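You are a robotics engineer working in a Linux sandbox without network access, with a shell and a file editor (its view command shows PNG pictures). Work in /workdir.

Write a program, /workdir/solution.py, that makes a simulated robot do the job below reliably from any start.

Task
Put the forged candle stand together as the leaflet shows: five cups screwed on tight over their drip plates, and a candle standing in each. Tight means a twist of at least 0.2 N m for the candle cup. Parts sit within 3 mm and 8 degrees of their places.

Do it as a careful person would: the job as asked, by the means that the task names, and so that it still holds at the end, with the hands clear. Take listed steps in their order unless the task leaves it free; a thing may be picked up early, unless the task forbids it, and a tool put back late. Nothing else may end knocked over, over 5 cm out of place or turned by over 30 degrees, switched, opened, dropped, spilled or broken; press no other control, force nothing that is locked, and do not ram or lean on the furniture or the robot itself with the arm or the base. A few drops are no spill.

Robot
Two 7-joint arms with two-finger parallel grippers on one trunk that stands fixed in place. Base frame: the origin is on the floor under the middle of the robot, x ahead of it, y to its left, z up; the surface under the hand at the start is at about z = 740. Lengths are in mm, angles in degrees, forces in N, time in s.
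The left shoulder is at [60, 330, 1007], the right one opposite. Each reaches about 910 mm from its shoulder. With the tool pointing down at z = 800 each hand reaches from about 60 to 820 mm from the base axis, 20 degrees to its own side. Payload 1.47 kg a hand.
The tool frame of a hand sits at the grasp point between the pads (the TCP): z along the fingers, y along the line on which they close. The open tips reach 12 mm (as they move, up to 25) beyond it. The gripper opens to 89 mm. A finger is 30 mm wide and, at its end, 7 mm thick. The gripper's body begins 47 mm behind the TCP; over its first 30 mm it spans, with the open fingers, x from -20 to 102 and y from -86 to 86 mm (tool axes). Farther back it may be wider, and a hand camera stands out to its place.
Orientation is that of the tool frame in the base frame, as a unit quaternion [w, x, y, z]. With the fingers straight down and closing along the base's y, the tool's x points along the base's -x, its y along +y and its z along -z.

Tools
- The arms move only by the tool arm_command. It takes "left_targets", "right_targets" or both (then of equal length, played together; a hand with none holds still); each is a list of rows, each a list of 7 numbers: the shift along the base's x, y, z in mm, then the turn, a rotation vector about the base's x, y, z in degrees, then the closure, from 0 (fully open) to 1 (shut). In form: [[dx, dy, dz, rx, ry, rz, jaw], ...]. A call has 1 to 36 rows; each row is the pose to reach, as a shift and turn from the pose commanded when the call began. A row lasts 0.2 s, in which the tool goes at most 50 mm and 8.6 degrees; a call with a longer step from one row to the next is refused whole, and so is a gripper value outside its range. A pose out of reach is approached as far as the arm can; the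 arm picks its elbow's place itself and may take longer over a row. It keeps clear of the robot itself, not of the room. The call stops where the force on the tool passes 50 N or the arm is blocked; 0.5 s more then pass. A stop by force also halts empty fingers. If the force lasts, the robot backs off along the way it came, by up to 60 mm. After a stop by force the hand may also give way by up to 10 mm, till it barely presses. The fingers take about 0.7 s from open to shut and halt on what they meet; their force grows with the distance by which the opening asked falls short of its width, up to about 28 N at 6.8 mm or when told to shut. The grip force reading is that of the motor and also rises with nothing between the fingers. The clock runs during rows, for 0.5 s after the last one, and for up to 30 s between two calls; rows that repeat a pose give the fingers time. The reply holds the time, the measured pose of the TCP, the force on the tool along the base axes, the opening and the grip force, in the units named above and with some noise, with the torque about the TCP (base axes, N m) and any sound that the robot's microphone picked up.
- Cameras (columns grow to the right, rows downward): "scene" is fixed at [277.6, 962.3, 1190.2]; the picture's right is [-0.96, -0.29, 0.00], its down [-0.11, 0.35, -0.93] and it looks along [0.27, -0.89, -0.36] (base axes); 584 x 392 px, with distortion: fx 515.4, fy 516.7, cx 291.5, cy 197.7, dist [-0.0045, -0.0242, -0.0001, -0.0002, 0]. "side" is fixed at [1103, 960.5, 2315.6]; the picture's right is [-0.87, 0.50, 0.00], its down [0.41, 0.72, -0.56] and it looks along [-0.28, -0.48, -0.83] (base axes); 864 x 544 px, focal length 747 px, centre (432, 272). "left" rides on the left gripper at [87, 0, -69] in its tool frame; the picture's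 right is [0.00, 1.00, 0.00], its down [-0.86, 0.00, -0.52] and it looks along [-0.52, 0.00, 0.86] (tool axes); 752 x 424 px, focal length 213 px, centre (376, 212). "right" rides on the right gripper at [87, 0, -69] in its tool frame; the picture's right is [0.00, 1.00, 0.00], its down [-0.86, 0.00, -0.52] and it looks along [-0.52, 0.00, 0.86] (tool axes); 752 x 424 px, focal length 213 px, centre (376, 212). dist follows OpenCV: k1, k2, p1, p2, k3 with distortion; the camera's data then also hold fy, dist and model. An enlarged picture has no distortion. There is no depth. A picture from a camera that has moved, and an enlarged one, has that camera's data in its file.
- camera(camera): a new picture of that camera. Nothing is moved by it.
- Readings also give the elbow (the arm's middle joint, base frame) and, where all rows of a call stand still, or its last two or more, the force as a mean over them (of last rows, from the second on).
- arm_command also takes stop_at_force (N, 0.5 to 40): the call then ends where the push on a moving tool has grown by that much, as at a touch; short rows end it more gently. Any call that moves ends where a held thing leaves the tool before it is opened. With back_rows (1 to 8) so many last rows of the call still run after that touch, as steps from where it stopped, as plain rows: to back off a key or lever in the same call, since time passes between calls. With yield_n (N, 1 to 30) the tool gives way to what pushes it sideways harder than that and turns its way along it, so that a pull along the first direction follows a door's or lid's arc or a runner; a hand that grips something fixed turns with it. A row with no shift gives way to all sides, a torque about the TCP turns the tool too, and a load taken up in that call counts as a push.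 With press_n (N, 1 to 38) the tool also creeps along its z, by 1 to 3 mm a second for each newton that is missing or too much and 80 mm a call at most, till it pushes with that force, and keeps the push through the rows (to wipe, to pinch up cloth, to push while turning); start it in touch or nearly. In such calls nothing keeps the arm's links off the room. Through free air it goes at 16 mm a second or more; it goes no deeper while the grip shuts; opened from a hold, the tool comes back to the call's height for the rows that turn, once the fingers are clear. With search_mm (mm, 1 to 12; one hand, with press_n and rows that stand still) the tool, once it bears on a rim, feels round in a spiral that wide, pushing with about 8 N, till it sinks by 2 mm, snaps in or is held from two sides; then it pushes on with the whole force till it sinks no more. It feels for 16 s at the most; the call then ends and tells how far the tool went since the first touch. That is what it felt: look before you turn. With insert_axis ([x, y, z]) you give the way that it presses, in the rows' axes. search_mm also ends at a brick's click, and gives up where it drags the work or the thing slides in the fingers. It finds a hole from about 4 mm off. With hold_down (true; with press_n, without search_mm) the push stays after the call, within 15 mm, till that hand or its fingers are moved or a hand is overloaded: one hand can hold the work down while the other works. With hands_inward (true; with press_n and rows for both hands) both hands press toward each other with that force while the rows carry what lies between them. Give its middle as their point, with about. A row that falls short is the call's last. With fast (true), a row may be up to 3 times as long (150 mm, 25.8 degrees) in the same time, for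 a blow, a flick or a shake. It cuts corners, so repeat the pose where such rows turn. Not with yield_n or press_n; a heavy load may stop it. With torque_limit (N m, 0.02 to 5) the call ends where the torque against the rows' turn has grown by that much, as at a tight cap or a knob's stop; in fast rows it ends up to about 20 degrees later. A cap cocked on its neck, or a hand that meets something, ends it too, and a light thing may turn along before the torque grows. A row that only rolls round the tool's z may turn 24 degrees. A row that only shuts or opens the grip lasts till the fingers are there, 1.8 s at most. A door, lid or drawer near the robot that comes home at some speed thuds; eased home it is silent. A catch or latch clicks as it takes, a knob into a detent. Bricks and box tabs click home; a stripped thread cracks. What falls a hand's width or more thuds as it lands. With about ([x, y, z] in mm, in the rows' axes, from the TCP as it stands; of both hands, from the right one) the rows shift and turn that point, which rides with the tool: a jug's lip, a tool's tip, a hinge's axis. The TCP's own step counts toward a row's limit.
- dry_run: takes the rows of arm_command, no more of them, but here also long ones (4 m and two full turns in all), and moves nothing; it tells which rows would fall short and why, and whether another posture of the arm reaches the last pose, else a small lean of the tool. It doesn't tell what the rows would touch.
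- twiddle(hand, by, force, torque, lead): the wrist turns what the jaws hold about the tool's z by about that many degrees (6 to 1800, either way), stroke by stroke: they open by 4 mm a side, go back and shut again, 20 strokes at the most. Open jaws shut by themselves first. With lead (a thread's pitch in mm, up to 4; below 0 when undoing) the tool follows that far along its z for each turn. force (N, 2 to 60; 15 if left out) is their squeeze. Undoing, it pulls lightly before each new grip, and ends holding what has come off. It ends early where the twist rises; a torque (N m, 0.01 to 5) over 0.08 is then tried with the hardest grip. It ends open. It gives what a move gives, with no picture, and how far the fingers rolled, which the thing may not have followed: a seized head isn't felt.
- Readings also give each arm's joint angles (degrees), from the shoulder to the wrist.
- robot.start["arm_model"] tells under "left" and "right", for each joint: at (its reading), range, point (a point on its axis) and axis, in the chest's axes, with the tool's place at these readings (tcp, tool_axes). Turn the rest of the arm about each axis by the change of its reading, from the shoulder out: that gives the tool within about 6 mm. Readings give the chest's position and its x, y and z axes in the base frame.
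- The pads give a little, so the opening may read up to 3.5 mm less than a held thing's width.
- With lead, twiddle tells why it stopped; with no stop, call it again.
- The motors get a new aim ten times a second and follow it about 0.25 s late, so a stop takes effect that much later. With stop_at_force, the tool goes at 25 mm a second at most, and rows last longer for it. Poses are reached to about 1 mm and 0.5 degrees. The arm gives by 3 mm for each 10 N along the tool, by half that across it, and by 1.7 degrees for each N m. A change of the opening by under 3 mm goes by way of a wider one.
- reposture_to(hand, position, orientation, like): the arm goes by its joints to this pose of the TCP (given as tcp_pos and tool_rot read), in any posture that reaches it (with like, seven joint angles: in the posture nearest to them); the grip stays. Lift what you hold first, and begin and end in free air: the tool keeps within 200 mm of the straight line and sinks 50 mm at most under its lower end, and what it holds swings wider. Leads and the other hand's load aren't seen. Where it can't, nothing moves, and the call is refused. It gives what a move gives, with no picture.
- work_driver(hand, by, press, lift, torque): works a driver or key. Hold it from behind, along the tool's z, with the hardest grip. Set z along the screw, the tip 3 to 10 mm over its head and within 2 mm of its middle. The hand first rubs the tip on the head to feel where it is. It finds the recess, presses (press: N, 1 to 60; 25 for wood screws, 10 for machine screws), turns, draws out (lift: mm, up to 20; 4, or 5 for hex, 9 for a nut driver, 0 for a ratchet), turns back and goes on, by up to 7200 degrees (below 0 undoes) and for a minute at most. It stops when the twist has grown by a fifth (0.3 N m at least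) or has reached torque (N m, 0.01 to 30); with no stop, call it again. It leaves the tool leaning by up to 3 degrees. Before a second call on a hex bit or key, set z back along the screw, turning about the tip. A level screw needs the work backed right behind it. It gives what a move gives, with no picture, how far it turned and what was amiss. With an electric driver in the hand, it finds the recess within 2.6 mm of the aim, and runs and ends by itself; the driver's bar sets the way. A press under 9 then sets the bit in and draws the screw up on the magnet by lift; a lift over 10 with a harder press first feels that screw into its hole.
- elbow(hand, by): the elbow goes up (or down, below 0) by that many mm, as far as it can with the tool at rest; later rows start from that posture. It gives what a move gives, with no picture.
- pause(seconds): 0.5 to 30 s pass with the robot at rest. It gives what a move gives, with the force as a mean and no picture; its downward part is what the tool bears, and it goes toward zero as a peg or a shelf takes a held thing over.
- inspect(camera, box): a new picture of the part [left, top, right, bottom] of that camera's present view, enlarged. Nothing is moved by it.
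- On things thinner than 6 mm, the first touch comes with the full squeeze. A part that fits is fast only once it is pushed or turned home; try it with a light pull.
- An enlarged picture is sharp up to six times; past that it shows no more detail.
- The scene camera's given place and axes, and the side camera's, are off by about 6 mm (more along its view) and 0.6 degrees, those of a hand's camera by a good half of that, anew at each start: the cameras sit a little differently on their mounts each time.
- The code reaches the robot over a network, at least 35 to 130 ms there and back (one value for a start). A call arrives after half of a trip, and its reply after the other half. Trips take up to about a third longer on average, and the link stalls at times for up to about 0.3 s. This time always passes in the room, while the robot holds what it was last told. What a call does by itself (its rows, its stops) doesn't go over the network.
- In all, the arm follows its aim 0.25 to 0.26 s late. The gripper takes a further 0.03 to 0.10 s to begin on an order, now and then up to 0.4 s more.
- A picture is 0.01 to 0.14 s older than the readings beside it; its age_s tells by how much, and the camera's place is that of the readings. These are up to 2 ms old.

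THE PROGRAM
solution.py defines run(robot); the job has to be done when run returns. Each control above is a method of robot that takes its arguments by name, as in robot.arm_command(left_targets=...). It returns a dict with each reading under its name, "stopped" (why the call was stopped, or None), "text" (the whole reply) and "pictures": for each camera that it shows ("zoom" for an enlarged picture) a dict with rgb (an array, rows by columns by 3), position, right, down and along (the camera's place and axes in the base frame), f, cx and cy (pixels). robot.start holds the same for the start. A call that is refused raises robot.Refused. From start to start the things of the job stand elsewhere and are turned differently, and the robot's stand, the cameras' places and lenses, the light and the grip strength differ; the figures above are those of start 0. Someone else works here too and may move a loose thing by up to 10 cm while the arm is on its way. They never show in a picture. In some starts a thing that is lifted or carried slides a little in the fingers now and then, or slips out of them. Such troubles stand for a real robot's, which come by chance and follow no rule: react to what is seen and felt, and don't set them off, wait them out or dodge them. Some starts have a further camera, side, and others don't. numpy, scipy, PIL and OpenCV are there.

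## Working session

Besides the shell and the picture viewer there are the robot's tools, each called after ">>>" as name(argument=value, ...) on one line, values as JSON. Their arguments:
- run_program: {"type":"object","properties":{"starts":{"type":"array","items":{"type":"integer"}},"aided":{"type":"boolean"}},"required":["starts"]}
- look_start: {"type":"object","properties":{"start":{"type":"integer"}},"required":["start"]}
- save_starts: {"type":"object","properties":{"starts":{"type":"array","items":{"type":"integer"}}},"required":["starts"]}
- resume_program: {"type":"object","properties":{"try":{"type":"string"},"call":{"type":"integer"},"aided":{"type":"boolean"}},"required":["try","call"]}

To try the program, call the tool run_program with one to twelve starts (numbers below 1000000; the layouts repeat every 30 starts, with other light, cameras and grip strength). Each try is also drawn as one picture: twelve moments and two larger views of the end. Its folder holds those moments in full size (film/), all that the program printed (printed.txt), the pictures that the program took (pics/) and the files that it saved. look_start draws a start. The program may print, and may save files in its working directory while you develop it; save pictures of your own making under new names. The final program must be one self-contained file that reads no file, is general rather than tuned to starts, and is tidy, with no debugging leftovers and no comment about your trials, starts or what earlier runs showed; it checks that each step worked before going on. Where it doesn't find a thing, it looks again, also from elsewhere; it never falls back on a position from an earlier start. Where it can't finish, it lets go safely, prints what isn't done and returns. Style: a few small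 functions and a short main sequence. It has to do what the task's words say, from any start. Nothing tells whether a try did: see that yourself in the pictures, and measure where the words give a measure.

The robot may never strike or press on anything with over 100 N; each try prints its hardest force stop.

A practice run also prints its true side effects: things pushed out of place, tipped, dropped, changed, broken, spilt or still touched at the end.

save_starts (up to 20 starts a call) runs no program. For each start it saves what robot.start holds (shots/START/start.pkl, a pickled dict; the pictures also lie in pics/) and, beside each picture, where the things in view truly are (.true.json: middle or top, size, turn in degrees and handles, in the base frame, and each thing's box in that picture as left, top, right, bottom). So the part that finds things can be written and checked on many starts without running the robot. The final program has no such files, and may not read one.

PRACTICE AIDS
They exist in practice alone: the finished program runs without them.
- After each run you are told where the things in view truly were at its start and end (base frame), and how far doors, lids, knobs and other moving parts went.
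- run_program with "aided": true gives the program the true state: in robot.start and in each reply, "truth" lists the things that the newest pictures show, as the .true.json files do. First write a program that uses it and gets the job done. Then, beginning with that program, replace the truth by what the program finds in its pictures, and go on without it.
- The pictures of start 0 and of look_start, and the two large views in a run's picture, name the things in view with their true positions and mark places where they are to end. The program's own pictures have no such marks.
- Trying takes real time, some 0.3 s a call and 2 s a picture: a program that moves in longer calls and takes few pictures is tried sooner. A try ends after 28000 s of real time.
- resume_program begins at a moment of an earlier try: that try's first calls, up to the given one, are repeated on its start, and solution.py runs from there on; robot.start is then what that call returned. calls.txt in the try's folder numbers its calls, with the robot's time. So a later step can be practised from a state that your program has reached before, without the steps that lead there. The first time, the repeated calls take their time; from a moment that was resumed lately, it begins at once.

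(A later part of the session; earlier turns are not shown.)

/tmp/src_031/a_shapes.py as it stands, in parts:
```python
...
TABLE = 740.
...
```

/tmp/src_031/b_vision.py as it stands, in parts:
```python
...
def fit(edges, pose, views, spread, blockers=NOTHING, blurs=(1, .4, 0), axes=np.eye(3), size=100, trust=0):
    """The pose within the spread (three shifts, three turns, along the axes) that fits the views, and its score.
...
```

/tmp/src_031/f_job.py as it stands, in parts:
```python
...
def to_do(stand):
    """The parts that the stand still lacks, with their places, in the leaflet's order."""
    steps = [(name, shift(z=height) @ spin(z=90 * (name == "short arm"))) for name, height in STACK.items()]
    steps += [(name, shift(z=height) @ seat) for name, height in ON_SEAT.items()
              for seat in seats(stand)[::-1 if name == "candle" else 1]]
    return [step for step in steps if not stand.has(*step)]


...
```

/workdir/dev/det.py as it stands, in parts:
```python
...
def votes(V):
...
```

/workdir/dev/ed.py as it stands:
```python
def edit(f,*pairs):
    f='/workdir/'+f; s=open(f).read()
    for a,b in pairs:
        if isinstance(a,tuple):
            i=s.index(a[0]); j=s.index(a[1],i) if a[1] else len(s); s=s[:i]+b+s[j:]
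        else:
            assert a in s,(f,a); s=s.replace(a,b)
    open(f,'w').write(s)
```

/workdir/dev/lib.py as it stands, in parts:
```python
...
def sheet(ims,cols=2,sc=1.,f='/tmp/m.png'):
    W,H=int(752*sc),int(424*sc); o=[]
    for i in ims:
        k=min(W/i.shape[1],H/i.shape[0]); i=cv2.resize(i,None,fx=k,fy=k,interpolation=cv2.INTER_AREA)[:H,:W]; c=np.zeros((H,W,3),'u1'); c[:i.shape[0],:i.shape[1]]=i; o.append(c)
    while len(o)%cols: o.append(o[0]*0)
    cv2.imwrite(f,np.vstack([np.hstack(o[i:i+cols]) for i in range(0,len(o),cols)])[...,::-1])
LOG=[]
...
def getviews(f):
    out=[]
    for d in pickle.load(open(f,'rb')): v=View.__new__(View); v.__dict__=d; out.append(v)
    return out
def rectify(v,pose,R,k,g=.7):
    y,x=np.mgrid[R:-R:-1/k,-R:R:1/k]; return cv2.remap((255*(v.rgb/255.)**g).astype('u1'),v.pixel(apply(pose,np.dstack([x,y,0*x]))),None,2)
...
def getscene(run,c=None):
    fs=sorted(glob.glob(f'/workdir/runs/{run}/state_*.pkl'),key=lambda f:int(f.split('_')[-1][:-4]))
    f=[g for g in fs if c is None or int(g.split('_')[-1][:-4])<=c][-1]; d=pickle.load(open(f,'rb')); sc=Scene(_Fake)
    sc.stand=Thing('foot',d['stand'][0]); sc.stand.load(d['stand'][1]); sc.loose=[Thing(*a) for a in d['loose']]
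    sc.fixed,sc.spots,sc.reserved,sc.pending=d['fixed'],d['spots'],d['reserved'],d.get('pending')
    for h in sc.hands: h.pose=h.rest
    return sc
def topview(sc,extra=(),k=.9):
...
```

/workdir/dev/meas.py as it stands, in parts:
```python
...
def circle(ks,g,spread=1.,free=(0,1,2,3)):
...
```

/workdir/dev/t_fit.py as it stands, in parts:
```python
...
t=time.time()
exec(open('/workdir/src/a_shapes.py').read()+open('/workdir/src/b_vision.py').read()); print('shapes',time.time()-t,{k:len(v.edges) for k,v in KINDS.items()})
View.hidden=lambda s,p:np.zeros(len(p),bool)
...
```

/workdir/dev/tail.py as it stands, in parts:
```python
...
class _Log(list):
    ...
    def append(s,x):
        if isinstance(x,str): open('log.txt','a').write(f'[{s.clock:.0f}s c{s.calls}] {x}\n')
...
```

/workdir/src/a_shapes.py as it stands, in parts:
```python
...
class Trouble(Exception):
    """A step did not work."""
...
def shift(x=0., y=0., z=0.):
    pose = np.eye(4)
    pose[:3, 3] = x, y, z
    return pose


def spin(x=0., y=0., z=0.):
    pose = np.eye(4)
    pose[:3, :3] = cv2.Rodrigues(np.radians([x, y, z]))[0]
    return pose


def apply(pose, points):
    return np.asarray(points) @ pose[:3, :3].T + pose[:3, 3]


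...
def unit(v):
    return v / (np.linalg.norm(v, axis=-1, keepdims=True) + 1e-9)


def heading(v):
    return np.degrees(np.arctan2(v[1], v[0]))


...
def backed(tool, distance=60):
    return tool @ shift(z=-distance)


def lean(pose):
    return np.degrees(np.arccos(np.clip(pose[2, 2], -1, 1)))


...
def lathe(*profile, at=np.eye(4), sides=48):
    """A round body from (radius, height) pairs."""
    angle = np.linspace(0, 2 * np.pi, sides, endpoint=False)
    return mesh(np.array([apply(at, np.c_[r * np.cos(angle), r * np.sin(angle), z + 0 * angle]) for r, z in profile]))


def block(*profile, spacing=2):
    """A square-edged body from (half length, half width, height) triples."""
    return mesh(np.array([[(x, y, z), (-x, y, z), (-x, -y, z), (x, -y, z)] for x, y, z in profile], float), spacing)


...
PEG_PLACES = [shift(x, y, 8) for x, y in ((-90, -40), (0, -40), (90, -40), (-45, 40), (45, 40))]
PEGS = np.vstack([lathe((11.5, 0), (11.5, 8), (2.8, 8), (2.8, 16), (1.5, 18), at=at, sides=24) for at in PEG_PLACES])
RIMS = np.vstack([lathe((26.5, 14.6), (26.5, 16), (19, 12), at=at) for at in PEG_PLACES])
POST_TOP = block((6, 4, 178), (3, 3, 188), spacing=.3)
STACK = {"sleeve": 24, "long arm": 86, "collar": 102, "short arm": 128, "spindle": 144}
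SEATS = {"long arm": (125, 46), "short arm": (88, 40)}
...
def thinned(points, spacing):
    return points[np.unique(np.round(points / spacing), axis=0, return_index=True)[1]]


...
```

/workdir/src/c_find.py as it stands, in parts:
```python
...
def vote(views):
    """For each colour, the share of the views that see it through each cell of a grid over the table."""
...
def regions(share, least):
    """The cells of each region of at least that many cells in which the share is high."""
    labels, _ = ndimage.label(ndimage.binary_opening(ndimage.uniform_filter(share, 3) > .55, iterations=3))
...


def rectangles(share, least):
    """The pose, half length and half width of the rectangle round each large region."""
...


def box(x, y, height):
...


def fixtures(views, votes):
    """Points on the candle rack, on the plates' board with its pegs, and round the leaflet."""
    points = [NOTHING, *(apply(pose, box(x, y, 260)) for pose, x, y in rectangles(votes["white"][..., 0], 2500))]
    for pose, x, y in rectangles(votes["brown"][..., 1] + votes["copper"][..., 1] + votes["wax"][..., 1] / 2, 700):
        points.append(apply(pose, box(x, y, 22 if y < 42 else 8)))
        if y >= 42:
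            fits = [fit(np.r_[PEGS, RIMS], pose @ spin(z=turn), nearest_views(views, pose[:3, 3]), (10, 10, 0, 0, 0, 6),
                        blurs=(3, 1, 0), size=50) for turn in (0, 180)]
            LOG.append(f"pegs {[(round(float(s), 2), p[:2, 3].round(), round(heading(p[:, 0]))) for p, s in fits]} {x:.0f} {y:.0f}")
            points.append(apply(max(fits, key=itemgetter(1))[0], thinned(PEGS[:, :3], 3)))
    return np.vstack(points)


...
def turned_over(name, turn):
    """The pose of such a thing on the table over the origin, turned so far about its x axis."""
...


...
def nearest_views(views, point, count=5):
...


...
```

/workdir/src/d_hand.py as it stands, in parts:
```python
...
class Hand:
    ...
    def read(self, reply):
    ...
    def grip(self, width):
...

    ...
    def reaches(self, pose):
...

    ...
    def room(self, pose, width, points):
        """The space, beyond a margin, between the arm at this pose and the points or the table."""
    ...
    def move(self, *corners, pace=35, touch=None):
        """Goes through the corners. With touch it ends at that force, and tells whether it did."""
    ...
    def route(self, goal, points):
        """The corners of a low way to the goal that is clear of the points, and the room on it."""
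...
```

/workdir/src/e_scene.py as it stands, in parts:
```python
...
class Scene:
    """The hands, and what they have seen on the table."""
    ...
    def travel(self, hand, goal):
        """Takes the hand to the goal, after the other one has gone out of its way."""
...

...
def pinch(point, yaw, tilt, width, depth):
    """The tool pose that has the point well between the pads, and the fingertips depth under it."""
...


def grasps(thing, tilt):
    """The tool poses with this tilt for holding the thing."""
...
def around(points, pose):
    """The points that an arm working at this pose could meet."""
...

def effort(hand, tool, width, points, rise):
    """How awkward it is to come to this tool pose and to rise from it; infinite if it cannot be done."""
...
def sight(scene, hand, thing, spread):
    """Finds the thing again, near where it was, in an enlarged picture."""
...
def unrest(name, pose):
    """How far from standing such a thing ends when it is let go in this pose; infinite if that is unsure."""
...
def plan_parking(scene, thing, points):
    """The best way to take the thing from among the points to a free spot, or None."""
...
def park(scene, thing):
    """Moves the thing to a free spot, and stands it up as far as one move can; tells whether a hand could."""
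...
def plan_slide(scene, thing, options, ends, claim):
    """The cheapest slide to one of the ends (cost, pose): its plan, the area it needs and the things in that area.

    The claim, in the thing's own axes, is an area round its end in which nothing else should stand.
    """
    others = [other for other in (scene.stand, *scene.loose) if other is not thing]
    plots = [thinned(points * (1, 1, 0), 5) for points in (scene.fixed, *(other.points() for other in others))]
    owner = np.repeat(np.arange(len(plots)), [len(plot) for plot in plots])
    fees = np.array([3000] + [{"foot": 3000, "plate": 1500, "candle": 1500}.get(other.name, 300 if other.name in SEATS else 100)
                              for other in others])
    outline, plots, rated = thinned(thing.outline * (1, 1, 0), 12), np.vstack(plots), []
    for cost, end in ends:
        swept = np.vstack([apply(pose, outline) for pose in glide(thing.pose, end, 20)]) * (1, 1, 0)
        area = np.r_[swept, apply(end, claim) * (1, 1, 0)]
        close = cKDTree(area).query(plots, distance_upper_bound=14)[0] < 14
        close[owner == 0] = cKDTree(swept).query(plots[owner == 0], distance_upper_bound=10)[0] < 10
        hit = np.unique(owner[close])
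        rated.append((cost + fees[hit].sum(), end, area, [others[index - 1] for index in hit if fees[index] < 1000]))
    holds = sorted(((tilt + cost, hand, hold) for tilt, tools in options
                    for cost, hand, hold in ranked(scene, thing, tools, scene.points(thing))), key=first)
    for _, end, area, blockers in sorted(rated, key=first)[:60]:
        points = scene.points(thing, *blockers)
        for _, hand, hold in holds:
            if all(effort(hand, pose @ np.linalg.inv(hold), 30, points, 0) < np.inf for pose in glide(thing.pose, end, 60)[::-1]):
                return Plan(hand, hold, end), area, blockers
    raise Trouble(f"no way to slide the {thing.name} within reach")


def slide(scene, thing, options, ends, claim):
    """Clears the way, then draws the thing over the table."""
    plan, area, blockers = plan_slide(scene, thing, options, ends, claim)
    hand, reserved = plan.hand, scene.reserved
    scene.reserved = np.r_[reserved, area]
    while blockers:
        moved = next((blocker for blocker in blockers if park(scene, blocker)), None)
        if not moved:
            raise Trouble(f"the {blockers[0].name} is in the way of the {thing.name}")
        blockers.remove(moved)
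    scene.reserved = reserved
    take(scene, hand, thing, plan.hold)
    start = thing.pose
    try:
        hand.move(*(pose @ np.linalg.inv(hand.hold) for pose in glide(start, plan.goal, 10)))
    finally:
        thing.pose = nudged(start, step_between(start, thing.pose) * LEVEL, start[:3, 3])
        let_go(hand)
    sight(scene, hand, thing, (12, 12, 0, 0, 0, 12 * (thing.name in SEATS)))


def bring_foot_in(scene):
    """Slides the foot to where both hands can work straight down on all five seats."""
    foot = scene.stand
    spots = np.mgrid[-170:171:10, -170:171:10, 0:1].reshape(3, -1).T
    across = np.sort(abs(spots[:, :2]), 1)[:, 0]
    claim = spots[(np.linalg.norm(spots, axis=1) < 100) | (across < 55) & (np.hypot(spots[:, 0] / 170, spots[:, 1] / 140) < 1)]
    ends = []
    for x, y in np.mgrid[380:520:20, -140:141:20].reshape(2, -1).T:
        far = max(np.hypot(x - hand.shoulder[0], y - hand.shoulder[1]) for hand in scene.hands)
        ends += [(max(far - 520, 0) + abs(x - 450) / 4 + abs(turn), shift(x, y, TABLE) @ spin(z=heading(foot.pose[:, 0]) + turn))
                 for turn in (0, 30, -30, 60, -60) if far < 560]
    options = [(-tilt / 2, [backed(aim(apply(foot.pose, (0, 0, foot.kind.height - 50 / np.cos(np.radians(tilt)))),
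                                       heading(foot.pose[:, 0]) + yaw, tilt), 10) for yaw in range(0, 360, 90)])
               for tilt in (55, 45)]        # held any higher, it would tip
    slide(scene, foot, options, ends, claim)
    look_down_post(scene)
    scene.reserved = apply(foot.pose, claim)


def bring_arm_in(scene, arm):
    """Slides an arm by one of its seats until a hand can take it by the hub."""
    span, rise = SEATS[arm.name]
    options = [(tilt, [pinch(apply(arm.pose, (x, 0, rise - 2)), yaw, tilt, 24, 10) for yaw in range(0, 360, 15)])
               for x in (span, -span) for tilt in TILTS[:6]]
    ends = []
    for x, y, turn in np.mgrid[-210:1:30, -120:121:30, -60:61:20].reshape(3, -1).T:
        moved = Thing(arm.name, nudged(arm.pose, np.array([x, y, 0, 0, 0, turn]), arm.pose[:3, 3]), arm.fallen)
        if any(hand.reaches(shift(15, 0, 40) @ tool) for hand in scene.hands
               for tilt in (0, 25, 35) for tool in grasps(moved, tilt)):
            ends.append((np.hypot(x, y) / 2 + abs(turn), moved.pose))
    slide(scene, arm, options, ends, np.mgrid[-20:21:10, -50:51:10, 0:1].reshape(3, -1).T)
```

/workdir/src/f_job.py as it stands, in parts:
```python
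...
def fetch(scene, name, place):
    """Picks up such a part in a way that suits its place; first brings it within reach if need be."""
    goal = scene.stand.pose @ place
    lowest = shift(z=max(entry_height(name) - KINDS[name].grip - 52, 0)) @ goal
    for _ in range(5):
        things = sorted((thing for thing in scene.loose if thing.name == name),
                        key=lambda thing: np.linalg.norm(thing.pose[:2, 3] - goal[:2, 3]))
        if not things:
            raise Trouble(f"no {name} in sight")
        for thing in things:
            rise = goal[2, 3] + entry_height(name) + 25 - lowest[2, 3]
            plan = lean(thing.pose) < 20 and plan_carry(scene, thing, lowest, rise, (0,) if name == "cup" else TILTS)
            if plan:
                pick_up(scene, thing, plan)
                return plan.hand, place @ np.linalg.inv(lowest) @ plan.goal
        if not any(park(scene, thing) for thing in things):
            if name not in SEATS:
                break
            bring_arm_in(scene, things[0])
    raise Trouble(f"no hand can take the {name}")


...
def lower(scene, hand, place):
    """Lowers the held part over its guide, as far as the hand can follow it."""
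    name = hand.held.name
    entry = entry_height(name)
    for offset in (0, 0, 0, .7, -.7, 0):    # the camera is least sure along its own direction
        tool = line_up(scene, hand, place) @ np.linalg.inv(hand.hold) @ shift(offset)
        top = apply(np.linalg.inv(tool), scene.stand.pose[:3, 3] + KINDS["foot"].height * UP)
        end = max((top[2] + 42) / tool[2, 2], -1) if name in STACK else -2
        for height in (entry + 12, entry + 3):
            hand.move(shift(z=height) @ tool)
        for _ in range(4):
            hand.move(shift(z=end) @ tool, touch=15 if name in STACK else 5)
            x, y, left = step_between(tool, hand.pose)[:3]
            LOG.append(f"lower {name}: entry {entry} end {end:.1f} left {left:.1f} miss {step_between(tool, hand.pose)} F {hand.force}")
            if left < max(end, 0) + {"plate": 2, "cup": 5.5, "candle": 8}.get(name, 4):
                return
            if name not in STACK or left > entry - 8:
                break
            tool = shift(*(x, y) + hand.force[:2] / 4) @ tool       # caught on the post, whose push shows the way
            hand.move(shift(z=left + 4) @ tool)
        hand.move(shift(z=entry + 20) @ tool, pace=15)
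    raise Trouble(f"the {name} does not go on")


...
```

```bash
cd /workdir && cat > /tmp/t.py <<'E'
exec(open('/workdir/dev/lib.py').read())
ims=[]
for f,p,yaw in (('031_start24/views_440',(708,-365),-91),('031_start26/views_415',(760,-272),-93),('031_start27/views_439',(707,-238),-95)):
    V=getviews(f'runs/{f}.pkl'); pose=shift(*p,TABLE)@spin(z=yaw); N=nearest_views(V,pose[:3,3])
    pose,s=fit(np.r_[PEGS,RIMS] if '27' in f else PEGS,pose,N,(3,3,0,0,0,3)); out=[]
    for x in (113,114,115,116,117,118):
        for y in (63,64,65,66,67,68):
            b,sb=fit(block((x,y,0),(x,y,8),(x-5,y-5,8)),pose,N,(5,5,0,0,0,1),size=30); out.append((round(sb,2),x,y,(np.linalg.inv(pose)@b)[:2,3]))
    print(f,round(s,2),sorted(out,key=first)[-2:])
    im=np.mean([rectify(v,pose@shift(z=16),130,3) for v in N],0).astype('u1')
    for u in PEGS[PEGS[:,2]==16]: cv2.circle(im,(int((u[0]+130)*3),int((130-u[1])*3)),1,(0,255,0),-1)
    ims.append(im[150:-150])
sheet(ims,2)
E
python3 /tmp/t.py
```

```text
031_start24/views_440 0.34 [(np.float64(0.83), 118, 68, array([-0.15,  0.48])), (np.float64(0.84), 117, 68, array([0.18, 0.86]))]
031_start26/views_415 0.37 [(np.float64(0.78), 118, 68, array([-0.48,  1.49])), (np.float64(0.79), 117, 68, array([1.62, 1.62]))]
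031_start27/views_439 0.68 [(np.float64(0.58), 117, 68, array([-2.39,  2.36])), (np.float64(0.59), 118, 68, array([-2.2 ,  2.45]))]
```

View /tmp/m.png

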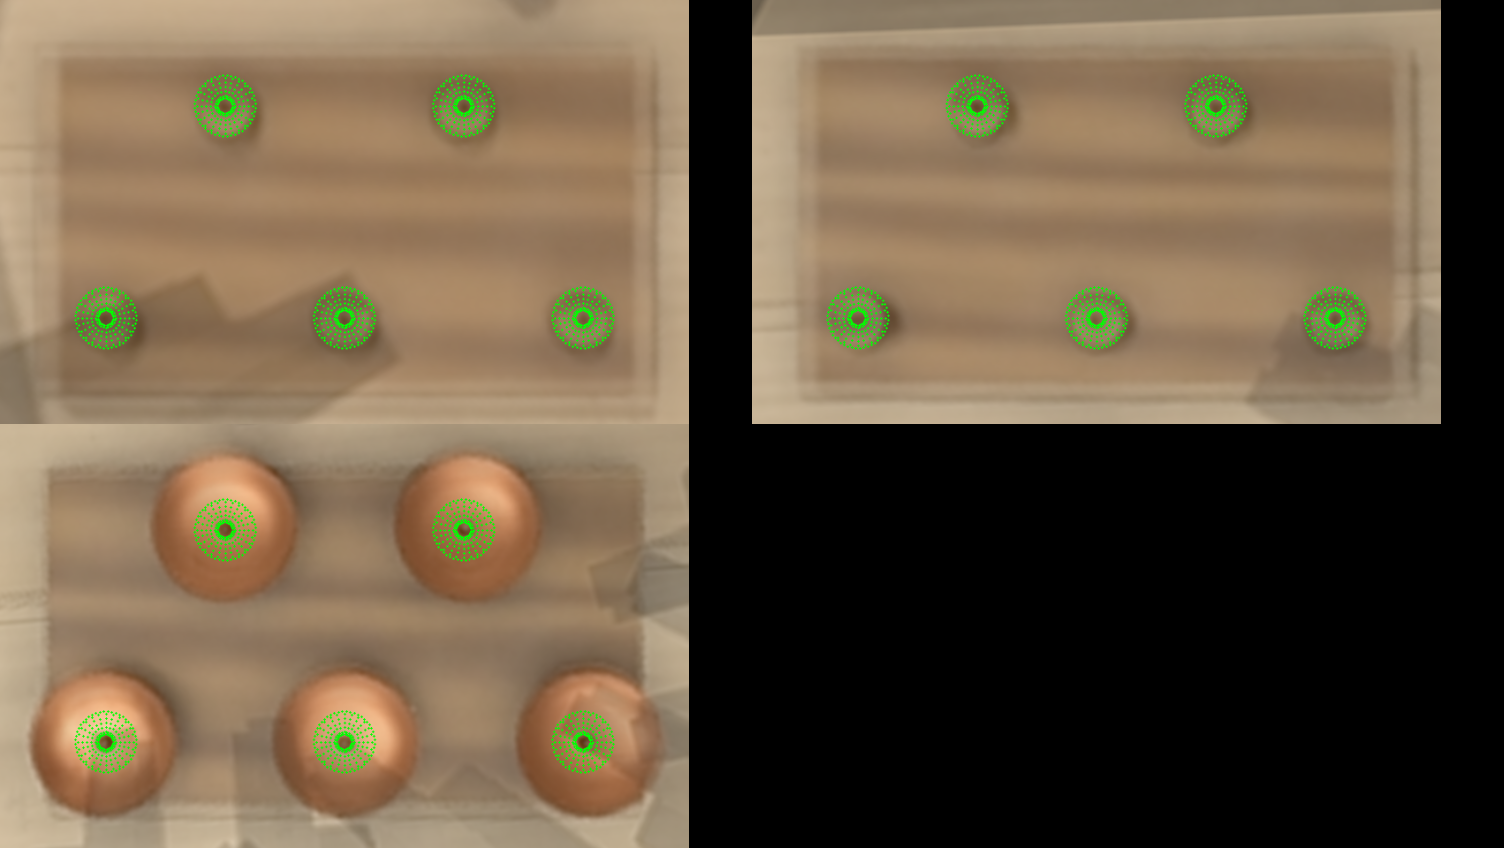

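```bash
cd /workdir && python3 - <<'E'
exec(open('dev/ed.py').read())
edit('src/a_shapes.py',
(('RIMS = ','POST_TOP'),'''BOARD = np.vstack([block((115, 65, 0), (115, 65, 8), (1, 1, 8)), PEGS,        # with the rims of the plates that it may bear
                   *(lathe((26.5, 14.6), (26.5, 16), (19, 12), at=at) for at in PEG_PLACES)])
'''))
edit('src/c_find.py',
(('        points.append(apply(pose, box(x, y, 22 if','    return np.vstack(points)'),'''        if y < 42:
            points.append(apply(pose, box(x, y, 22)))
            continue
        fits = [fit(BOARD, pose @ spin(z=turn), nearest_views(views, pose[:3, 3]), (20, 20, 0, 0, 0, 10), blurs=(5, 2, 0))
                for turn in (0, 180)]
        LOG.append(f"pegs {[(round(float(s), 2), p[:2, 3].round(), round(heading(p[:, 0]))) for p, s in fits]} {x:.0f} {y:.0f}")
        points.append(apply(max(fits, key=itemgetter(1))[0], np.r_[box(115, 65, 8), thinned(PEGS[:, :3], 3)]))
'''))
edit('src/e_scene.py',
('''    slide(scene, arm, options, ends, np.mgrid[-20:21:10, -50:51:10, 0:1].reshape(3, -1).T)
''','''    slide(scene, arm, options, ends, np.mgrid[-20:21:10, -50:51:10, 0:1].reshape(3, -1).T)


# ---------------------------------------------------------------- making room

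def gains(scene, stuck, thing):
    """For each way in which the thing, which is the stuck one or the stand, is free to slide: the room won."""
    body, others = thinned(thing.points(), 6), cKDTree(scene.points(thing))
    for yaw, length in product(range(0, 360, 15), (40, 80)):
        way = apply(spin(z=yaw), (length, 0, 0))
        contacts = [np.sum(others.query(body + part * way, distance_upper_bound=7)[0] < 7) for part in np.linspace(0, 1, 6)]
        end = body.mean(0)[:2] + way[:2]
        on_top = np.linalg.norm(scene.spots - end, axis=1).min() < 20 and end[0] < 800
        if max(contacts) <= 1.2 * contacts[0] and (on_top if thing is stuck else awkwardness(scene, end) < 50):
            rest = np.r_[scene.points(stuck, scene.stand), scene.stand.points() + way * (thing is not stuck)]
            space = cKDTree(rest[:, :2]).query((stuck.points() + way * (thing is stuck))[:, :2])[0]
            yield space.clip(0, 50).mean(), way


def plan_shove(scene, thing, way):
    """The hand that can best push the thing along the way with its shut fingers, and their first and last pose."""
    body, points, along = thing.points(), scene.points(thing), unit(way)
    low = body[body[:, 2] < body[:, 2].min() + 9]
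    middle = np.r_[body.mean(0)[:2], max(low[:, 2].min(), TABLE) + 3]
    inline = low[abs(np.cross(low - middle, along)[:, 2]) < 15]
    rear = middle + along * ((inline - middle) @ along).min(initial=0)
    near, rated = around(points, shift(*rear)), []
    for yaw, tilt, hand in product(range(0, 360, 30), (0, 25, 45, -25), scene.hands):
        start, end = (pinch(point, yaw, tilt, 0, 0) for point in (rear - 22 * along, rear + way - 8 * along))
        cost = abs(tilt) / 3 + effort(hand, start, 0, np.r_[near, body], 30)
        for part in (.5, 1) if cost < np.inf else ():
            cost += effort(hand, shift(*part * (end - start)[:3, 3]) @ start, 0, np.r_[near, body + part * way + 14 * along], 30) / 2
        rated.append((cost, hand, start, end))
    return min(rated, key=first)


def shove(scene, stuck):
    """Pushes the stuck thing, or else the stand, so that there is more room round the former."""
    ways = [(gain - 10 * (thing is not stuck), thing, way)
            for thing in (stuck, scene.stand) for gain, way in gains(scene, stuck, thing)]
    for _, thing, way in sorted(ways, key=first, reverse=True):
        cost, hand, start, end = plan_shove(scene, thing, way)
        if cost < np.inf:
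            LOG.append(f"shove {thing.name} by {way} from {start[:3, 3]} tilt {180 - lean(start):.0f}")
            scene.travel(hand, backed(start))
            hand.grip(0)
            sight(scene, hand, stuck, (10, 10, 6, 12, 12, 12))
            if not hand.move(start, touch=5):
                hand.move(end, touch=8 if thing is stuck else 35)
            hand.move(backed(hand.pose), pace=20)
            return


def make_room(scene, stuck):
    """Moves a neighbour that keeps the hands from the thing; tells whether there was one."""
    others = [other for other in scene.loose if 0 < np.linalg.norm((other.pose - stuck.pose)[:3, 3]) < 160]
    return any(plan_parking(scene, stuck, scene.points(stuck, other)) and park(scene, other) for other in others)
'''),
('''def bring_foot_in(scene):''','''def awkwardness(scene, spot):
    """How much harder than need be it is for both hands to work on a stand at this spot."""
    far = max(np.linalg.norm(spot - hand.shoulder[:2]) for hand in scene.hands)
    return max(far - 520, 0) + abs(spot[0] - 450) / 4 if far < 560 and spot[0] > 375 else np.inf


def bring_foot_in(scene):'''),
(('    ends = []\n    for x, y in np.mgrid[380','    options = [(-tilt'),'''    ends = [(awkwardness(scene, spot) + abs(turn), shift(*spot, TABLE) @ spin(z=heading(foot.pose[:, 0]) + turn))
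            for spot in np.mgrid[380:520:20, -140:141:20].reshape(2, -1).T for turn in (0, 30, -30, 60, -60)
            if awkwardness(scene, spot) < np.inf]
'''))
edit('src/f_job.py',
('''        if not any(park(scene, thing) for thing in things):
            if name not in SEATS:
                break
            bring_arm_in(scene, things[0])
''','''        if any(park(scene, thing) for thing in things) or any(make_room(scene, thing) for thing in things):
            continue
        if name not in SEATS or not bring_arm_in(scene, things[0]):
            shove(scene, things[0])
            break
'''),
('''            hand.move(shift(z=left + 4) @ tool)
''','''            hand.move(shift(z=left + 4) @ tool)
        if name in STACK and left < entry - 30:                     # past the taper: let go, it slides home
            return
'''))
E
cat > /tmp/t.py <<'E'
exec(open('/workdir/dev/lib.py').read())
for f in sorted(glob.glob('runs/031_*/views_*.pkl'))[::4]:
    V=getviews(f); LOG.clear(); fixtures(V,vote(V)); print(f,LOG[0].replace('array','').replace('np.float64',''))
E
python3 /tmp/t.py
```

```text
runs/031_start13/views_259.pkl pegs [(0.24, ([ 725., -166.]), 93), (0.53, ([ 724., -166.]), -87)] 120 78
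runs/031_start13/views_465.pkl pegs [(0.22, ([ 724., -166.]), 93), (0.31, ([ 724., -167.]), -87)] 113 77
runs/031_start24/views_440.pkl pegs [(0.27, ([ 707., -368.]), 90), (0.38, ([ 707., -368.]), -90)] 111 62
runs/031_start24/views_688.pkl pegs [(0.28, ([ 707., -368.]), 90), (0.37, ([ 707., -368.]), -90)] 112 62
runs/031_start25/views_266.pkl pegs [(0.2, ([ 728., -245.]), 103), (0.6, ([ 729., -244.]), -77)] 118 68
runs/031_start26/views_415.pkl pegs [(0.24, ([ 759., -272.]), 87), (0.35, ([ 759., -272.]), -93)] 113 63
runs/031_start27/views_148.pkl pegs [(0.24, ([ 706., -238.]), 85), (0.67, ([ 707., -238.]), -95)] 117 67
runs/031_start27/views_439.pkl pegs [(0.21, ([ 707., -239.]), 86), (0.73, ([ 707., -238.]), -95)] 117 67
runs/031_start28/views_224.pkl pegs [(0.25, ([ 714., -333.]), 91), (0.66, ([ 714., -333.]), -89)] 116 68
runs/031_start28/views_39.pkl pegs [(0.25, ([ 713., -334.]), 91), (0.67, ([ 714., -333.]), -89)] 116 68
runs/031_start28/views_557.pkl pegs [(0.25, ([ 713., -333.]), 91), (0.68, ([ 714., -333.]), -89)] 116 68
runs/031_start29/views_328.pkl pegs [(0.23, ([ 696., -239.]), 101), (0.62, ([ 697., -239.]), -79)] 118 67
runs/031_start29/views_563.pkl pegs [(0.22, ([ 696., -239.]), 101), (0.38, ([ 697., -239.]), -79)] 116 63
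runs/031_start7/views_199.pkl pegs [(0.18, ([ 589., -234.]), 92), (0.63, ([ 589., -234.]), -89)] 117 66
```

```bash
cd /workdir && cat > /tmp/t.py <<'E'
exec(open('/workdir/dev/lib.py').read())
ims=[]
for f in ('031_start24/views_809','031_start26/views_415','031_start27/views_439','031_start7/views_39'):
    f=glob.glob(f'runs/{f[:-2]}*.pkl')[0]; V=getviews(f); votes=vote(V)
    sh=votes["brown"][..., 1] + votes["copper"][..., 1] + votes["wax"][..., 1] / 2
    print([len(c) for c in regions(sh,700)])
    pose,x,y=min(rectangles(sh,700),key=lambda r:r[2]); N=nearest_views(V,pose[:3,3]); out=[]
    for X in (134,136,138,140,142,145):
        for Y in (20,22,24,26):
          for H in (20,22,24):
            b,sb=fit(block((X,Y,0),(X,Y,H),(1,1,H)),pose,N,(8,8,0,0,0,2),size=20); out.append((round(sb,2),X,Y,H,b))
    b=max(out,key=first); print(f,round(x),round(y),[o[:4] for o in sorted(out,key=first)[-3:]])
    ims.append(np.mean([rectify(v,b[4]@shift(z=b[3]),160,3) for v in N],0).astype('u1')[330:-330])
sheet(ims,2)
E
python3 /tmp/t.py | sed 's/np.float64//g'
```

```text
[1786, 3292]
runs/031_start24/views_801.pkl 141 26 [((0.96), 142, 24, 24), ((0.98), 140, 24, 22), ((1.0), 140, 24, 24)]
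[1754, 3326]
runs/031_start26/views_484.pkl 139 26 [((1.03), 142, 26, 24), ((1.05), 140, 24, 24), ((1.07), 140, 26, 24)]
[1659, 3452]
runs/031_start27/views_477.pkl 140 24 [((0.98), 140, 26, 22), ((1.0), 138, 26, 24), ((1.04), 140, 26, 24)]
[1743, 3444]
runs/031_start7/views_199.pkl 140 26 [((0.94), 138, 26, 24), ((0.97), 140, 24, 24), ((0.97), 140, 26, 24)]
```

View /tmp/m.png

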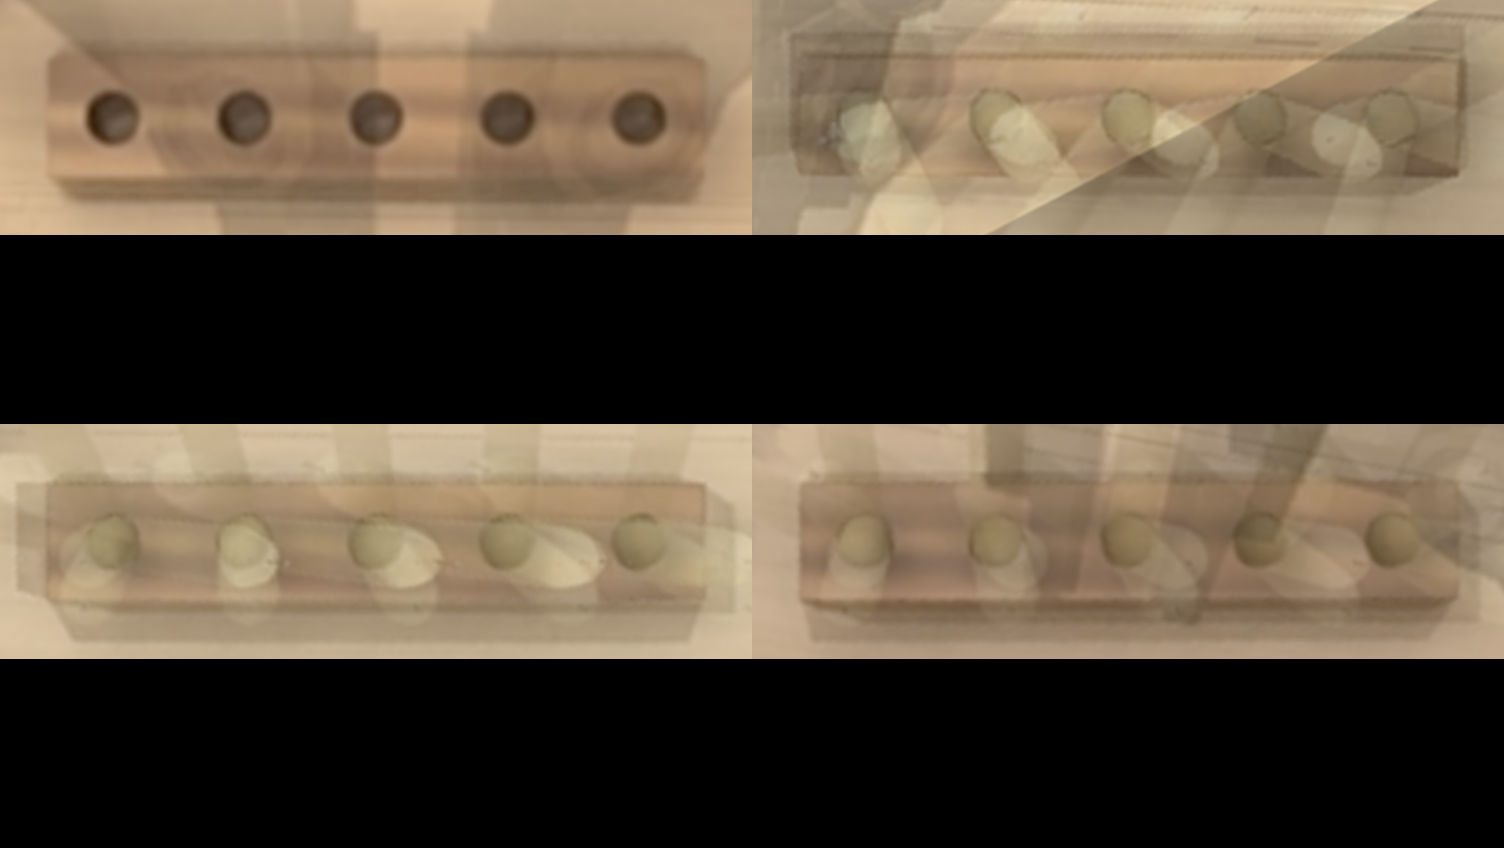

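```bash
cd /workdir && python3 - <<'E'
exec(open('dev/ed.py').read())
edit('src/a_shapes.py',
('''POST_TOP = ''','''RACK = block((140, 25, 0), (140, 25, 24), (1, 1, 24))
POST_TOP = '''))
edit('src/c_find.py',
(('        if y < 42:','    return np.vstack(points)'),'''        edges, body = (RACK, box(140, 25, 24)) if y < 57 else (BOARD, np.r_[box(115, 65, 8), thinned(PEGS[:, :3], 3)])
        fits = [fit(edges, pose @ spin(z=turn), nearest_views(views, pose[:3, 3]), (25, 25, 0, 0, 0, 10), blurs=(6, 3, 0))
                for turn in (0, 180)]
        LOG.append(f"fixture {[(round(float(s), 2), p[:2, 3].round(), round(heading(p[:, 0]))) for p, s in fits]} {x:.0f} {y:.0f}")
        points.append(apply(max(fits, key=itemgetter(1))[0], body))
'''))
edit('src/e_scene.py',
('''    slide(scene, arm, options, ends, np.mgrid[-20:21:10, -50:51:10, 0:1].reshape(3, -1).T)
''','''    return slide(scene, arm, options, ends, np.mgrid[-20:21:10, -50:51:10, 0:1].reshape(3, -1).T)
'''),
('''    raise Trouble(f"no way to slide the {thing.name} within reach")
''','''    return None, None, None
'''),
('''    """Clears the way, then draws the thing over the table."""
    plan, area, blockers = plan_slide(scene, thing, options, ends, claim)
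''','''    """Clears the way, then draws the thing over the table; tells whether a hand could."""
    plan, area, blockers = plan_slide(scene, thing, options, ends, claim)
    if not plan:
        return False
'''),
('''12 * (thing.name in SEATS)))


def awk''','''12 * (thing.name in SEATS)))
    return True


def awk'''),
('''    slide(scene, foot, options, ends, claim)
''','''    if not slide(scene, foot, options, ends, claim):
        raise Trouble("no hand can slide the foot within reach")
'''))
E
cat > /tmp/t.py <<'E'
__name__='x'
exec(open('/workdir/dev/t_views.py').read())
_redo=redo
def full(run,c):
    s,V=_redo(run,c); sc=Scene(_Fake); sc.__dict__.update(s.__dict__)
    for h in sc.hands: h.pose=h.rest
    return sc
for run,c in (('031_start13',465),('031_start29',563),('031_start26',484),('031_start25',266),('031_start7',199),('031_start27',398),('031_start28',349)):
    sc=full(run,c); pickle.dump(dict(stand=(sc.stand.pose,sc.stand.parts),loose=[(t.name,t.pose,t.fallen) for t in sc.loose],fixed=sc.fixed,spots=sc.spots,reserved=sc.reserved),open(f'runs/{run}/state_9999.pkl','wb'))
    name=to_do(sc.stand)[0][0]
    for t in sc.loose:
        if t.name==name and (t.fallen or name=='cup'):
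            t0=time.time(); p=plan_parking(sc,t,sc.points(t))
            if p:
                a=t.pose@np.linalg.inv(p.hold); b=p.goal@np.linalg.inv(p.hold)
                print('  ',name,t.pose[:3,3],p.hand.side,'tilt',round(180-lean(a)),'->',round(180-lean(b)),'lean',round(lean(p.goal)),'route',round(p.hand.route(backed(a),sc.points())[0]),f'{time.time()-t0:.0f}s')
            else: print('  ',name,t.pose[:3,3],'NONE')
E
python3 /tmp/t.py | cut -c1-250
```

```text
031_start13 465 42s lacking {} low 0.95 ['plate [649 -82 749] l21 h-176 1.30', 'candle [569 348 793] l1 h36 1.03']
   plate [650.03 -81.72 745.6 ] NONE
031_start29 563 42s lacking {} low 0.97 ['plate [ 724 -245  751] l3 h154 1.20']
   plate [ 724.58 -244.78  747.46] right tilt 0 -> 0 lean 3 route 8 2s
031_start26 484 41s lacking {} low 0.99 ['cup [ 650 -265  754] l92 h117 1.22', 'candle [598 308 792] l1 h-60 0.99']
   cup [ 657.43 -279.92  754.26] right tilt 35 -> 55 lean 2 route 8 1s
   cup [558.05 -18.19 740.  ] right tilt 55 -> 55 lean 0 route -4 10s
031_start25 266 68s lacking {} low 0.73 ['candle [495 204 793] l19 h129 1.25', 'short arm [477 137 755] l91 h-114 0.73']
   short arm [480.49 144.53 755.13] left tilt 0 -> 0 lean 91 route -1 3s
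031_start7 199 83s lacking {} low 0.85 ['cup [ 645 -401  758] l0 h58 1.28', 'long arm [708 377 755] l90 h26 0.85']
   long arm [700.78 373.07 754.78] left tilt 0 -> 0 lean 90 route 8 1s
031_start27 398 58s lacking {} low 0.81 ['spindle [605 395 753] l91 h41 0.81']
   spindle [587.94 380.14 753.09] left tilt 35 -> 55 lean 1 route 8 3s
031_start28 349 57s lacking {} low 0.85 ['spindle [547 -31 752] l90 h-47 0.85']
   spindle [531.1  -14.65 752.03] right tilt 55 -> 35 lean 0 route 8 1s
```

```bash
cd /workdir && cat > /tmp/t.py <<'E'
exec(open('/workdir/dev/lib.py').read())
sc=getscene('031_start13'); t=[t for t in sc.loose if t.name=='plate'][0]; h=sc.hands[1]
for g in grasps(t,0):
    for x in (0,11,-11):
        tool=g@shift(x); print(tool[:3,3],h.reaches(tool),round(h.room(tool,71,sc.fixed),1),round(h.room(tool,71,sc.points(t)),1))
t0=time.time()
print([ (o.name,bool(plan_parking(sc,t,sc.points(t,o)))) for o in sc.loose if 0<np.linalg.norm((o.pose-t.pose)[:3,3])<160],time.time()-t0)
for th in (t,sc.stand):
    G=sorted(gains(sc,t,th),key=first,reverse=True); print(len(G),time.time()-t0)
    for g,w in G[:5]:
        c,hh,a,b=plan_shove(sc,th,w); print(th.name,round(g),w,c,hh.side,a[:3,3],round(180-lean(a)),time.time()-t0)
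E
python3 /tmp/t.py | cut -c1-250
```

```text
[647.46 -81.88 765.9 ] False -2.0 -2.0
[636.49 -82.59 765.9 ] False -0.2 -3.0
[658.44 -81.17 765.9 ] False -2.0 -2.0
[647.46 -81.88 765.9 ] True -2.0 -2.0
[658.44 -81.17 765.9 ] True -2.0 -2.0
[636.49 -82.59 765.9 ] True -0.2 -3.0
[('cup', False), ('cup', False)] 0.49184370040893555
25 0.7427232265472412
plate 50 [-69.28 -40.     0.  ] inf left [679.62 -63.75 768.76] 0 1.1400070190429688
plate 49 [-56.57 -56.57   0.  ] inf left [675.02 -55.17 768.76] 0 1.5477309226989746
plate 47 [-77.27 -20.71   0.  ] inf left [681.76 -72.82 768.76] 0 1.9316380023956299
plate 44 [-40.   -69.28   0.  ] inf left [668.83 -46.44 768.76] 0 2.3766825199127197
plate 38 [-80.   0.   0.] inf left [682.6  -81.75 768.76] 0 2.7638351917266846
30 3.535165309906006
foot 10 [40.  0.  0.] inf left [338.78 -26.52 767.39] 0 4.269424915313721
foot 10 [38.64 10.35  0.  ] inf left [343.87 -52.56 767.39] 0 5.059869289398193
foot 10 [34.64 20.    0.  ] 38.359074506142264 left [355.29 -72.3  771.65] 25 5.923397541046143
foot 10 [28.28 28.28  0.  ] 45.21771835374523 left [ 368.87 -101.02  771.2 ] 45 6.805111408233643
foot 10 [20.   34.64  0.  ] 43.69277062098435 left [ 389.65 -115.59  771.2 ] 45 7.68435263633728
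```

```bash
cd /workdir && python3 - <<'E'
exec(open('dev/ed.py').read())
edit('src/e_scene.py',
(('def gains(','def make_room'),'''def space_round(points, others):
    return cKDTree(others[:, :2]).query(points[:, :2])[0].clip(0, 50).mean()


def gains(scene, stuck, thing):
    """For each way along which the thing, which is the stuck one or the stand, is free to slide: the room won."""
    body, others, rest = thinned(thing.points(), 6), cKDTree(scene.points(thing)), scene.points(stuck, scene.stand)
    before = space_round(stuck.points(), scene.points(stuck))
    for yaw, length in product(range(0, 360, 15), (40, 80)):
        way = apply(spin(z=yaw), (length, 0, 0))
        contacts = [np.sum(others.query(body + part * way, distance_upper_bound=7)[0] < 7) for part in np.linspace(0, 1, 6)]
        end = body.mean(0)[:2] + way[:2]
        on_top = np.linalg.norm(scene.spots - end, axis=1).min() < 20 and end[0] < 800
        if max(contacts) <= 1.2 * contacts[0] and (on_top if thing is stuck else awkwardness(scene, end) < 50):
            moved = stuck.points() + way * (thing is stuck), np.r_[rest, scene.stand.points() + way * (thing is not stuck)]
            yield space_round(*moved) - before, way


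def plan_shove(scene, thing, way):
    """The hand that can best push the thing along the way with its shut fingers, and their first and last pose."""
    body, along = thing.points(), unit(way)
    near, middle = around(scene.points(thing), shift(*body.mean(0))), body.mean(0)
    for height in TABLE + np.array([3, 11, 19]):
        met = body[(abs(body[:, 2] - height - 5) < 4) & (abs(np.cross(body - middle, along)[:, 2]) < 15)]
        rear, rated = np.r_[middle[:2], height] + along * ((met - middle) @ along).min(initial=0), [(np.inf,)]
        for yaw, tilt, hand in product(range(0, 360, 30), (0, 25, 45, -25), scene.hands) if len(met) else ():
            start, end = (pinch(point, yaw, tilt, 0, 0) for point in (rear - 18 * along, rear + way - 8 * along))
            cost = abs(tilt) / 3 + effort(hand, start, 0, np.r_[near, body], 30)
            for part in (.25, .5, .75, 1) if cost < np.inf else ():
                cost += effort(hand, shift(*part * (end - start)[:3, 3]) @ start, 0, near, 30) / 4
            rated.append((cost, hand, start, end))
        if min(rated, key=first)[0] < np.inf:
            return min(rated, key=first)[1:]
    return None


def shove(scene, stuck):
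    """Pushes the stuck thing, or else the stand, so that there is more room round the former."""
    ways = [(gain - 10 * (thing is not stuck), thing, way)
            for thing in (stuck, scene.stand) for gain, way in gains(scene, stuck, thing) if gain > 4]
    for _, thing, way in sorted(ways, key=first, reverse=True):
        plan = plan_shove(scene, thing, way)
        if plan:
            hand, start, end = plan
            LOG.append(f"shove {thing.name} by {way} from {start[:3, 3]} tilt {180 - lean(start):.0f}")
            scene.travel(hand, backed(start))
            hand.grip(0)
            if not hand.move(start, touch=5):
                hand.move(end, touch=8 if thing is stuck else 35)
            hand.move(backed(hand.pose), pace=20)
            return


'''))
E
cat > dev/t_cover.py <<'E'
exec(open('/workdir/dev/lib.py').read())
import re
rng=np.random.default_rng(int(sys.argv[1])); N=int(sys.argv[2]); only=sys.argv[3:] 
states=[]
for f in glob.glob('/workdir/runs/02[78]_*/log.txt')+glob.glob('/workdir/runs/031*/log.txt'):
    for c,n in re.findall(r' c(\d+)\] mount (\w+(?: arm)?)',open(f).read()):
        if not only or n in only: states.append((f.split('/')[-2],int(c),n))
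class Done(Exception): pass
def _tr(s,h,g): raise Done(LOG[-1])
Scene.travel=_tr
def chain(sc,t):
    p=plan_parking(sc,t,sc.points(t))
    if p:
        a=t.pose@np.linalg.inv(p.hold)
        if p.hand.route(backed(a),sc.points())[0]<-18: return 'NOROUTE'
        return 'park' if unrest(t.name,p.goal)<100 else 'move'
    for o in sc.loose:
        if 0<np.linalg.norm((o.pose-t.pose)[:3,3])<160 and plan_parking(sc,t,sc.points(t,o)) and plan_parking(sc,o,sc.points(o)): return 'room'
    try: shove(sc,t)
    except Done as d: return 'shove '+('stand' if 'foot' in str(d) else 'it')
    return 'NONE'
res=Counter(); bad=[]
for i in range(N):
    run,c,name=states[rng.integers(len(states))]; sc=getscene(run,c); ts=[t for t in sc.loose if t.name==name]
    if not ts: continue
    t=ts[rng.integers(len(ts))]; tree=cKDTree(sc.points(t)); a,b=t.pose[:2,3],sc.stand.pose[:2,3]
    if len(sc.stand.parts)==0: continue
    rest=turned_over(name,0 if name=='plate' else 90 if name=='candle' or rng.random()<.7 else 0)
    while True:
        xy=a+(b-a)*rng.uniform(0,1.1)+rng.normal(0,50,2); t.pose=shift(*xy)@spin(z=rng.uniform(0,360))@rest; t.fallen=True
        P=t.points()
        if tree.query(P)[0].min()>3.5 and np.linalg.norm(P[:,:2]-b,axis=1).min()>78 and cKDTree(sc.fixed[:,:2]).query(P[:,:2])[0].min()>3.5: break
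    t0=time.time(); r=chain(sc,t); res[name,r]+=1
    if r not in('park','move'): print(run,c,name,xy.round(),round(lean(t.pose)),r,f'{time.time()-t0:.0f}s',flush=True)
    if r in('NONE','NOROUTE'): bad.append(topview(sc,[t.points()]))
print(sorted(res.items()))
if bad: sheet(bad[:6],2,.95,f'/tmp/m{sys.argv[1]}.png')
E
sed -i 's/c,hh,a,b=plan_shove(sc,th,w); print.*/p=plan_shove(sc,th,w); print(th.name,round(g),w,p and p[1][:3,3])/' /tmp/t.py; python3 /tmp/t.py | tail -12; (timeout 550 python3 dev/t_cover.py 1 90 > /tmp/c1.txt &  timeout 550 python3 dev/t_cover.py 2 90 > /tmp/c2.txt; wait); cat /tmp/c1.txt /tmp/c2.txt | cut -c1-900
```

```text
25 0.8351690769195557
plate 40 [-69.28 -40.     0.  ] [686.95 -57.36 787.65]
plate 40 [-56.57 -56.57   0.  ] [681.68 -49.89 787.65]
plate 37 [-77.27 -20.71   0.  ] None
plate 34 [-40.   -69.28   0.  ] [670.18 -44.11 775.39]
plate 28 [-80.   0.   0.] None
30 11.209375858306885
foot 0 [40.  0.  0.] None
foot 0 [38.64 10.35  0.  ] None
foot 0 [34.64 20.    0.  ] [358.76 -70.3  771.65]
foot 0 [28.28 28.28  0.  ] [371.7  -98.19 771.2 ]
foot 0 [20.   34.64  0.  ] [ 389.36 -109.81  771.2 ]
028_start23 340 candle [440.  86.] 90 shove stand 36s
027_start14 280 cup [261.  17.] 90 NONE 2s
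027_start14 407 candle [459.  92.] 90 NONE 2s
028_start21 121 collar [544. 178.] 90 room 5s
031_start28 247 spindle [491. -37.] 90 shove it 4s
028_start20 400 plate [526. -53.] 0 NOROUTE 7s
031_start27 240 long arm [786. 314.] 90 NONE 1s
027_start14 118 short arm [525.  45.] 0 shove it 4s
028_start20 400 plate [266. -93.] 0 shove stand 16s
027_start10 205 plate [258.  37.] 0 NOROUTE 7s
031_start26 96 long arm [873. 220.] 90 NONE 1s
[(('candle', 'NONE'), 1), (('candle', 'move'), 7), (('candle', 'park'), 3), (('candle', 'shove stand'), 1), (('collar', 'park'), 6), (('collar', 'room'), 1), (('cup', 'NONE'), 1), (('cup', 'move'), 7), (('cup', 'park'), 12), (('long arm', 'NONE'), 2), (('long arm', 'park'), 4), (('plate', 'NOROUTE'), 2), (('plate', 'park'), 22), (('plate', 'shove stand'), 1), (('short arm', 'move'), 1), (('short arm', 'park'), 3), (('short arm', 'shove it'), 1), (('spindle', 'park'), 7), (('spindle', 'shove it'), 1)]
028_start20 552 plate [270.  19.] 0 shove stand 15s
031_start24 286 plate [ 423. -173.] 0 room 19s
028_start20 509 plate [313.  66.] 0 room 11s
028_start18 404 candle [440. 168.] 90 shove stand 64s
028_start22 150 plate [ 465. -108.] 0 shove stand 29s
028_start20 157 long arm [494. -36.] 0 shove it 4s
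031_start25 217 short arm [433. 159.] 0 shove it 14s
031_start25 266 short arm [438. 138.] 90 shove it 11s
028_start19 331 cup [391. -83.] 90 shove stand 81s
031_start28 902 candle [279.  13.] 90 shove it 3s
[(('candle', 'move'), 2), (('candle', 'park'), 8), (('candle', 'shove it'), 1), (('candle', 'shove stand'), 1), (('collar', 'move'), 1), (('collar', 'park'), 6), (('cup', 'move'), 7), (('cup', 'park'), 18), (('cup', 'shove stand'), 1), (('long arm', 'park'), 3), (('long arm', 'shove it'), 1), (('plate', 'park'), 18), (('plate', 'room'), 2), (('plate', 'shove stand'), 2), (('short arm', 'move'), 2), (('short arm', 'park'), 4), (('short arm', 'shove it'), 2), (('spindle', 'move'), 1), (('spindle', 'park'), 6)]
```

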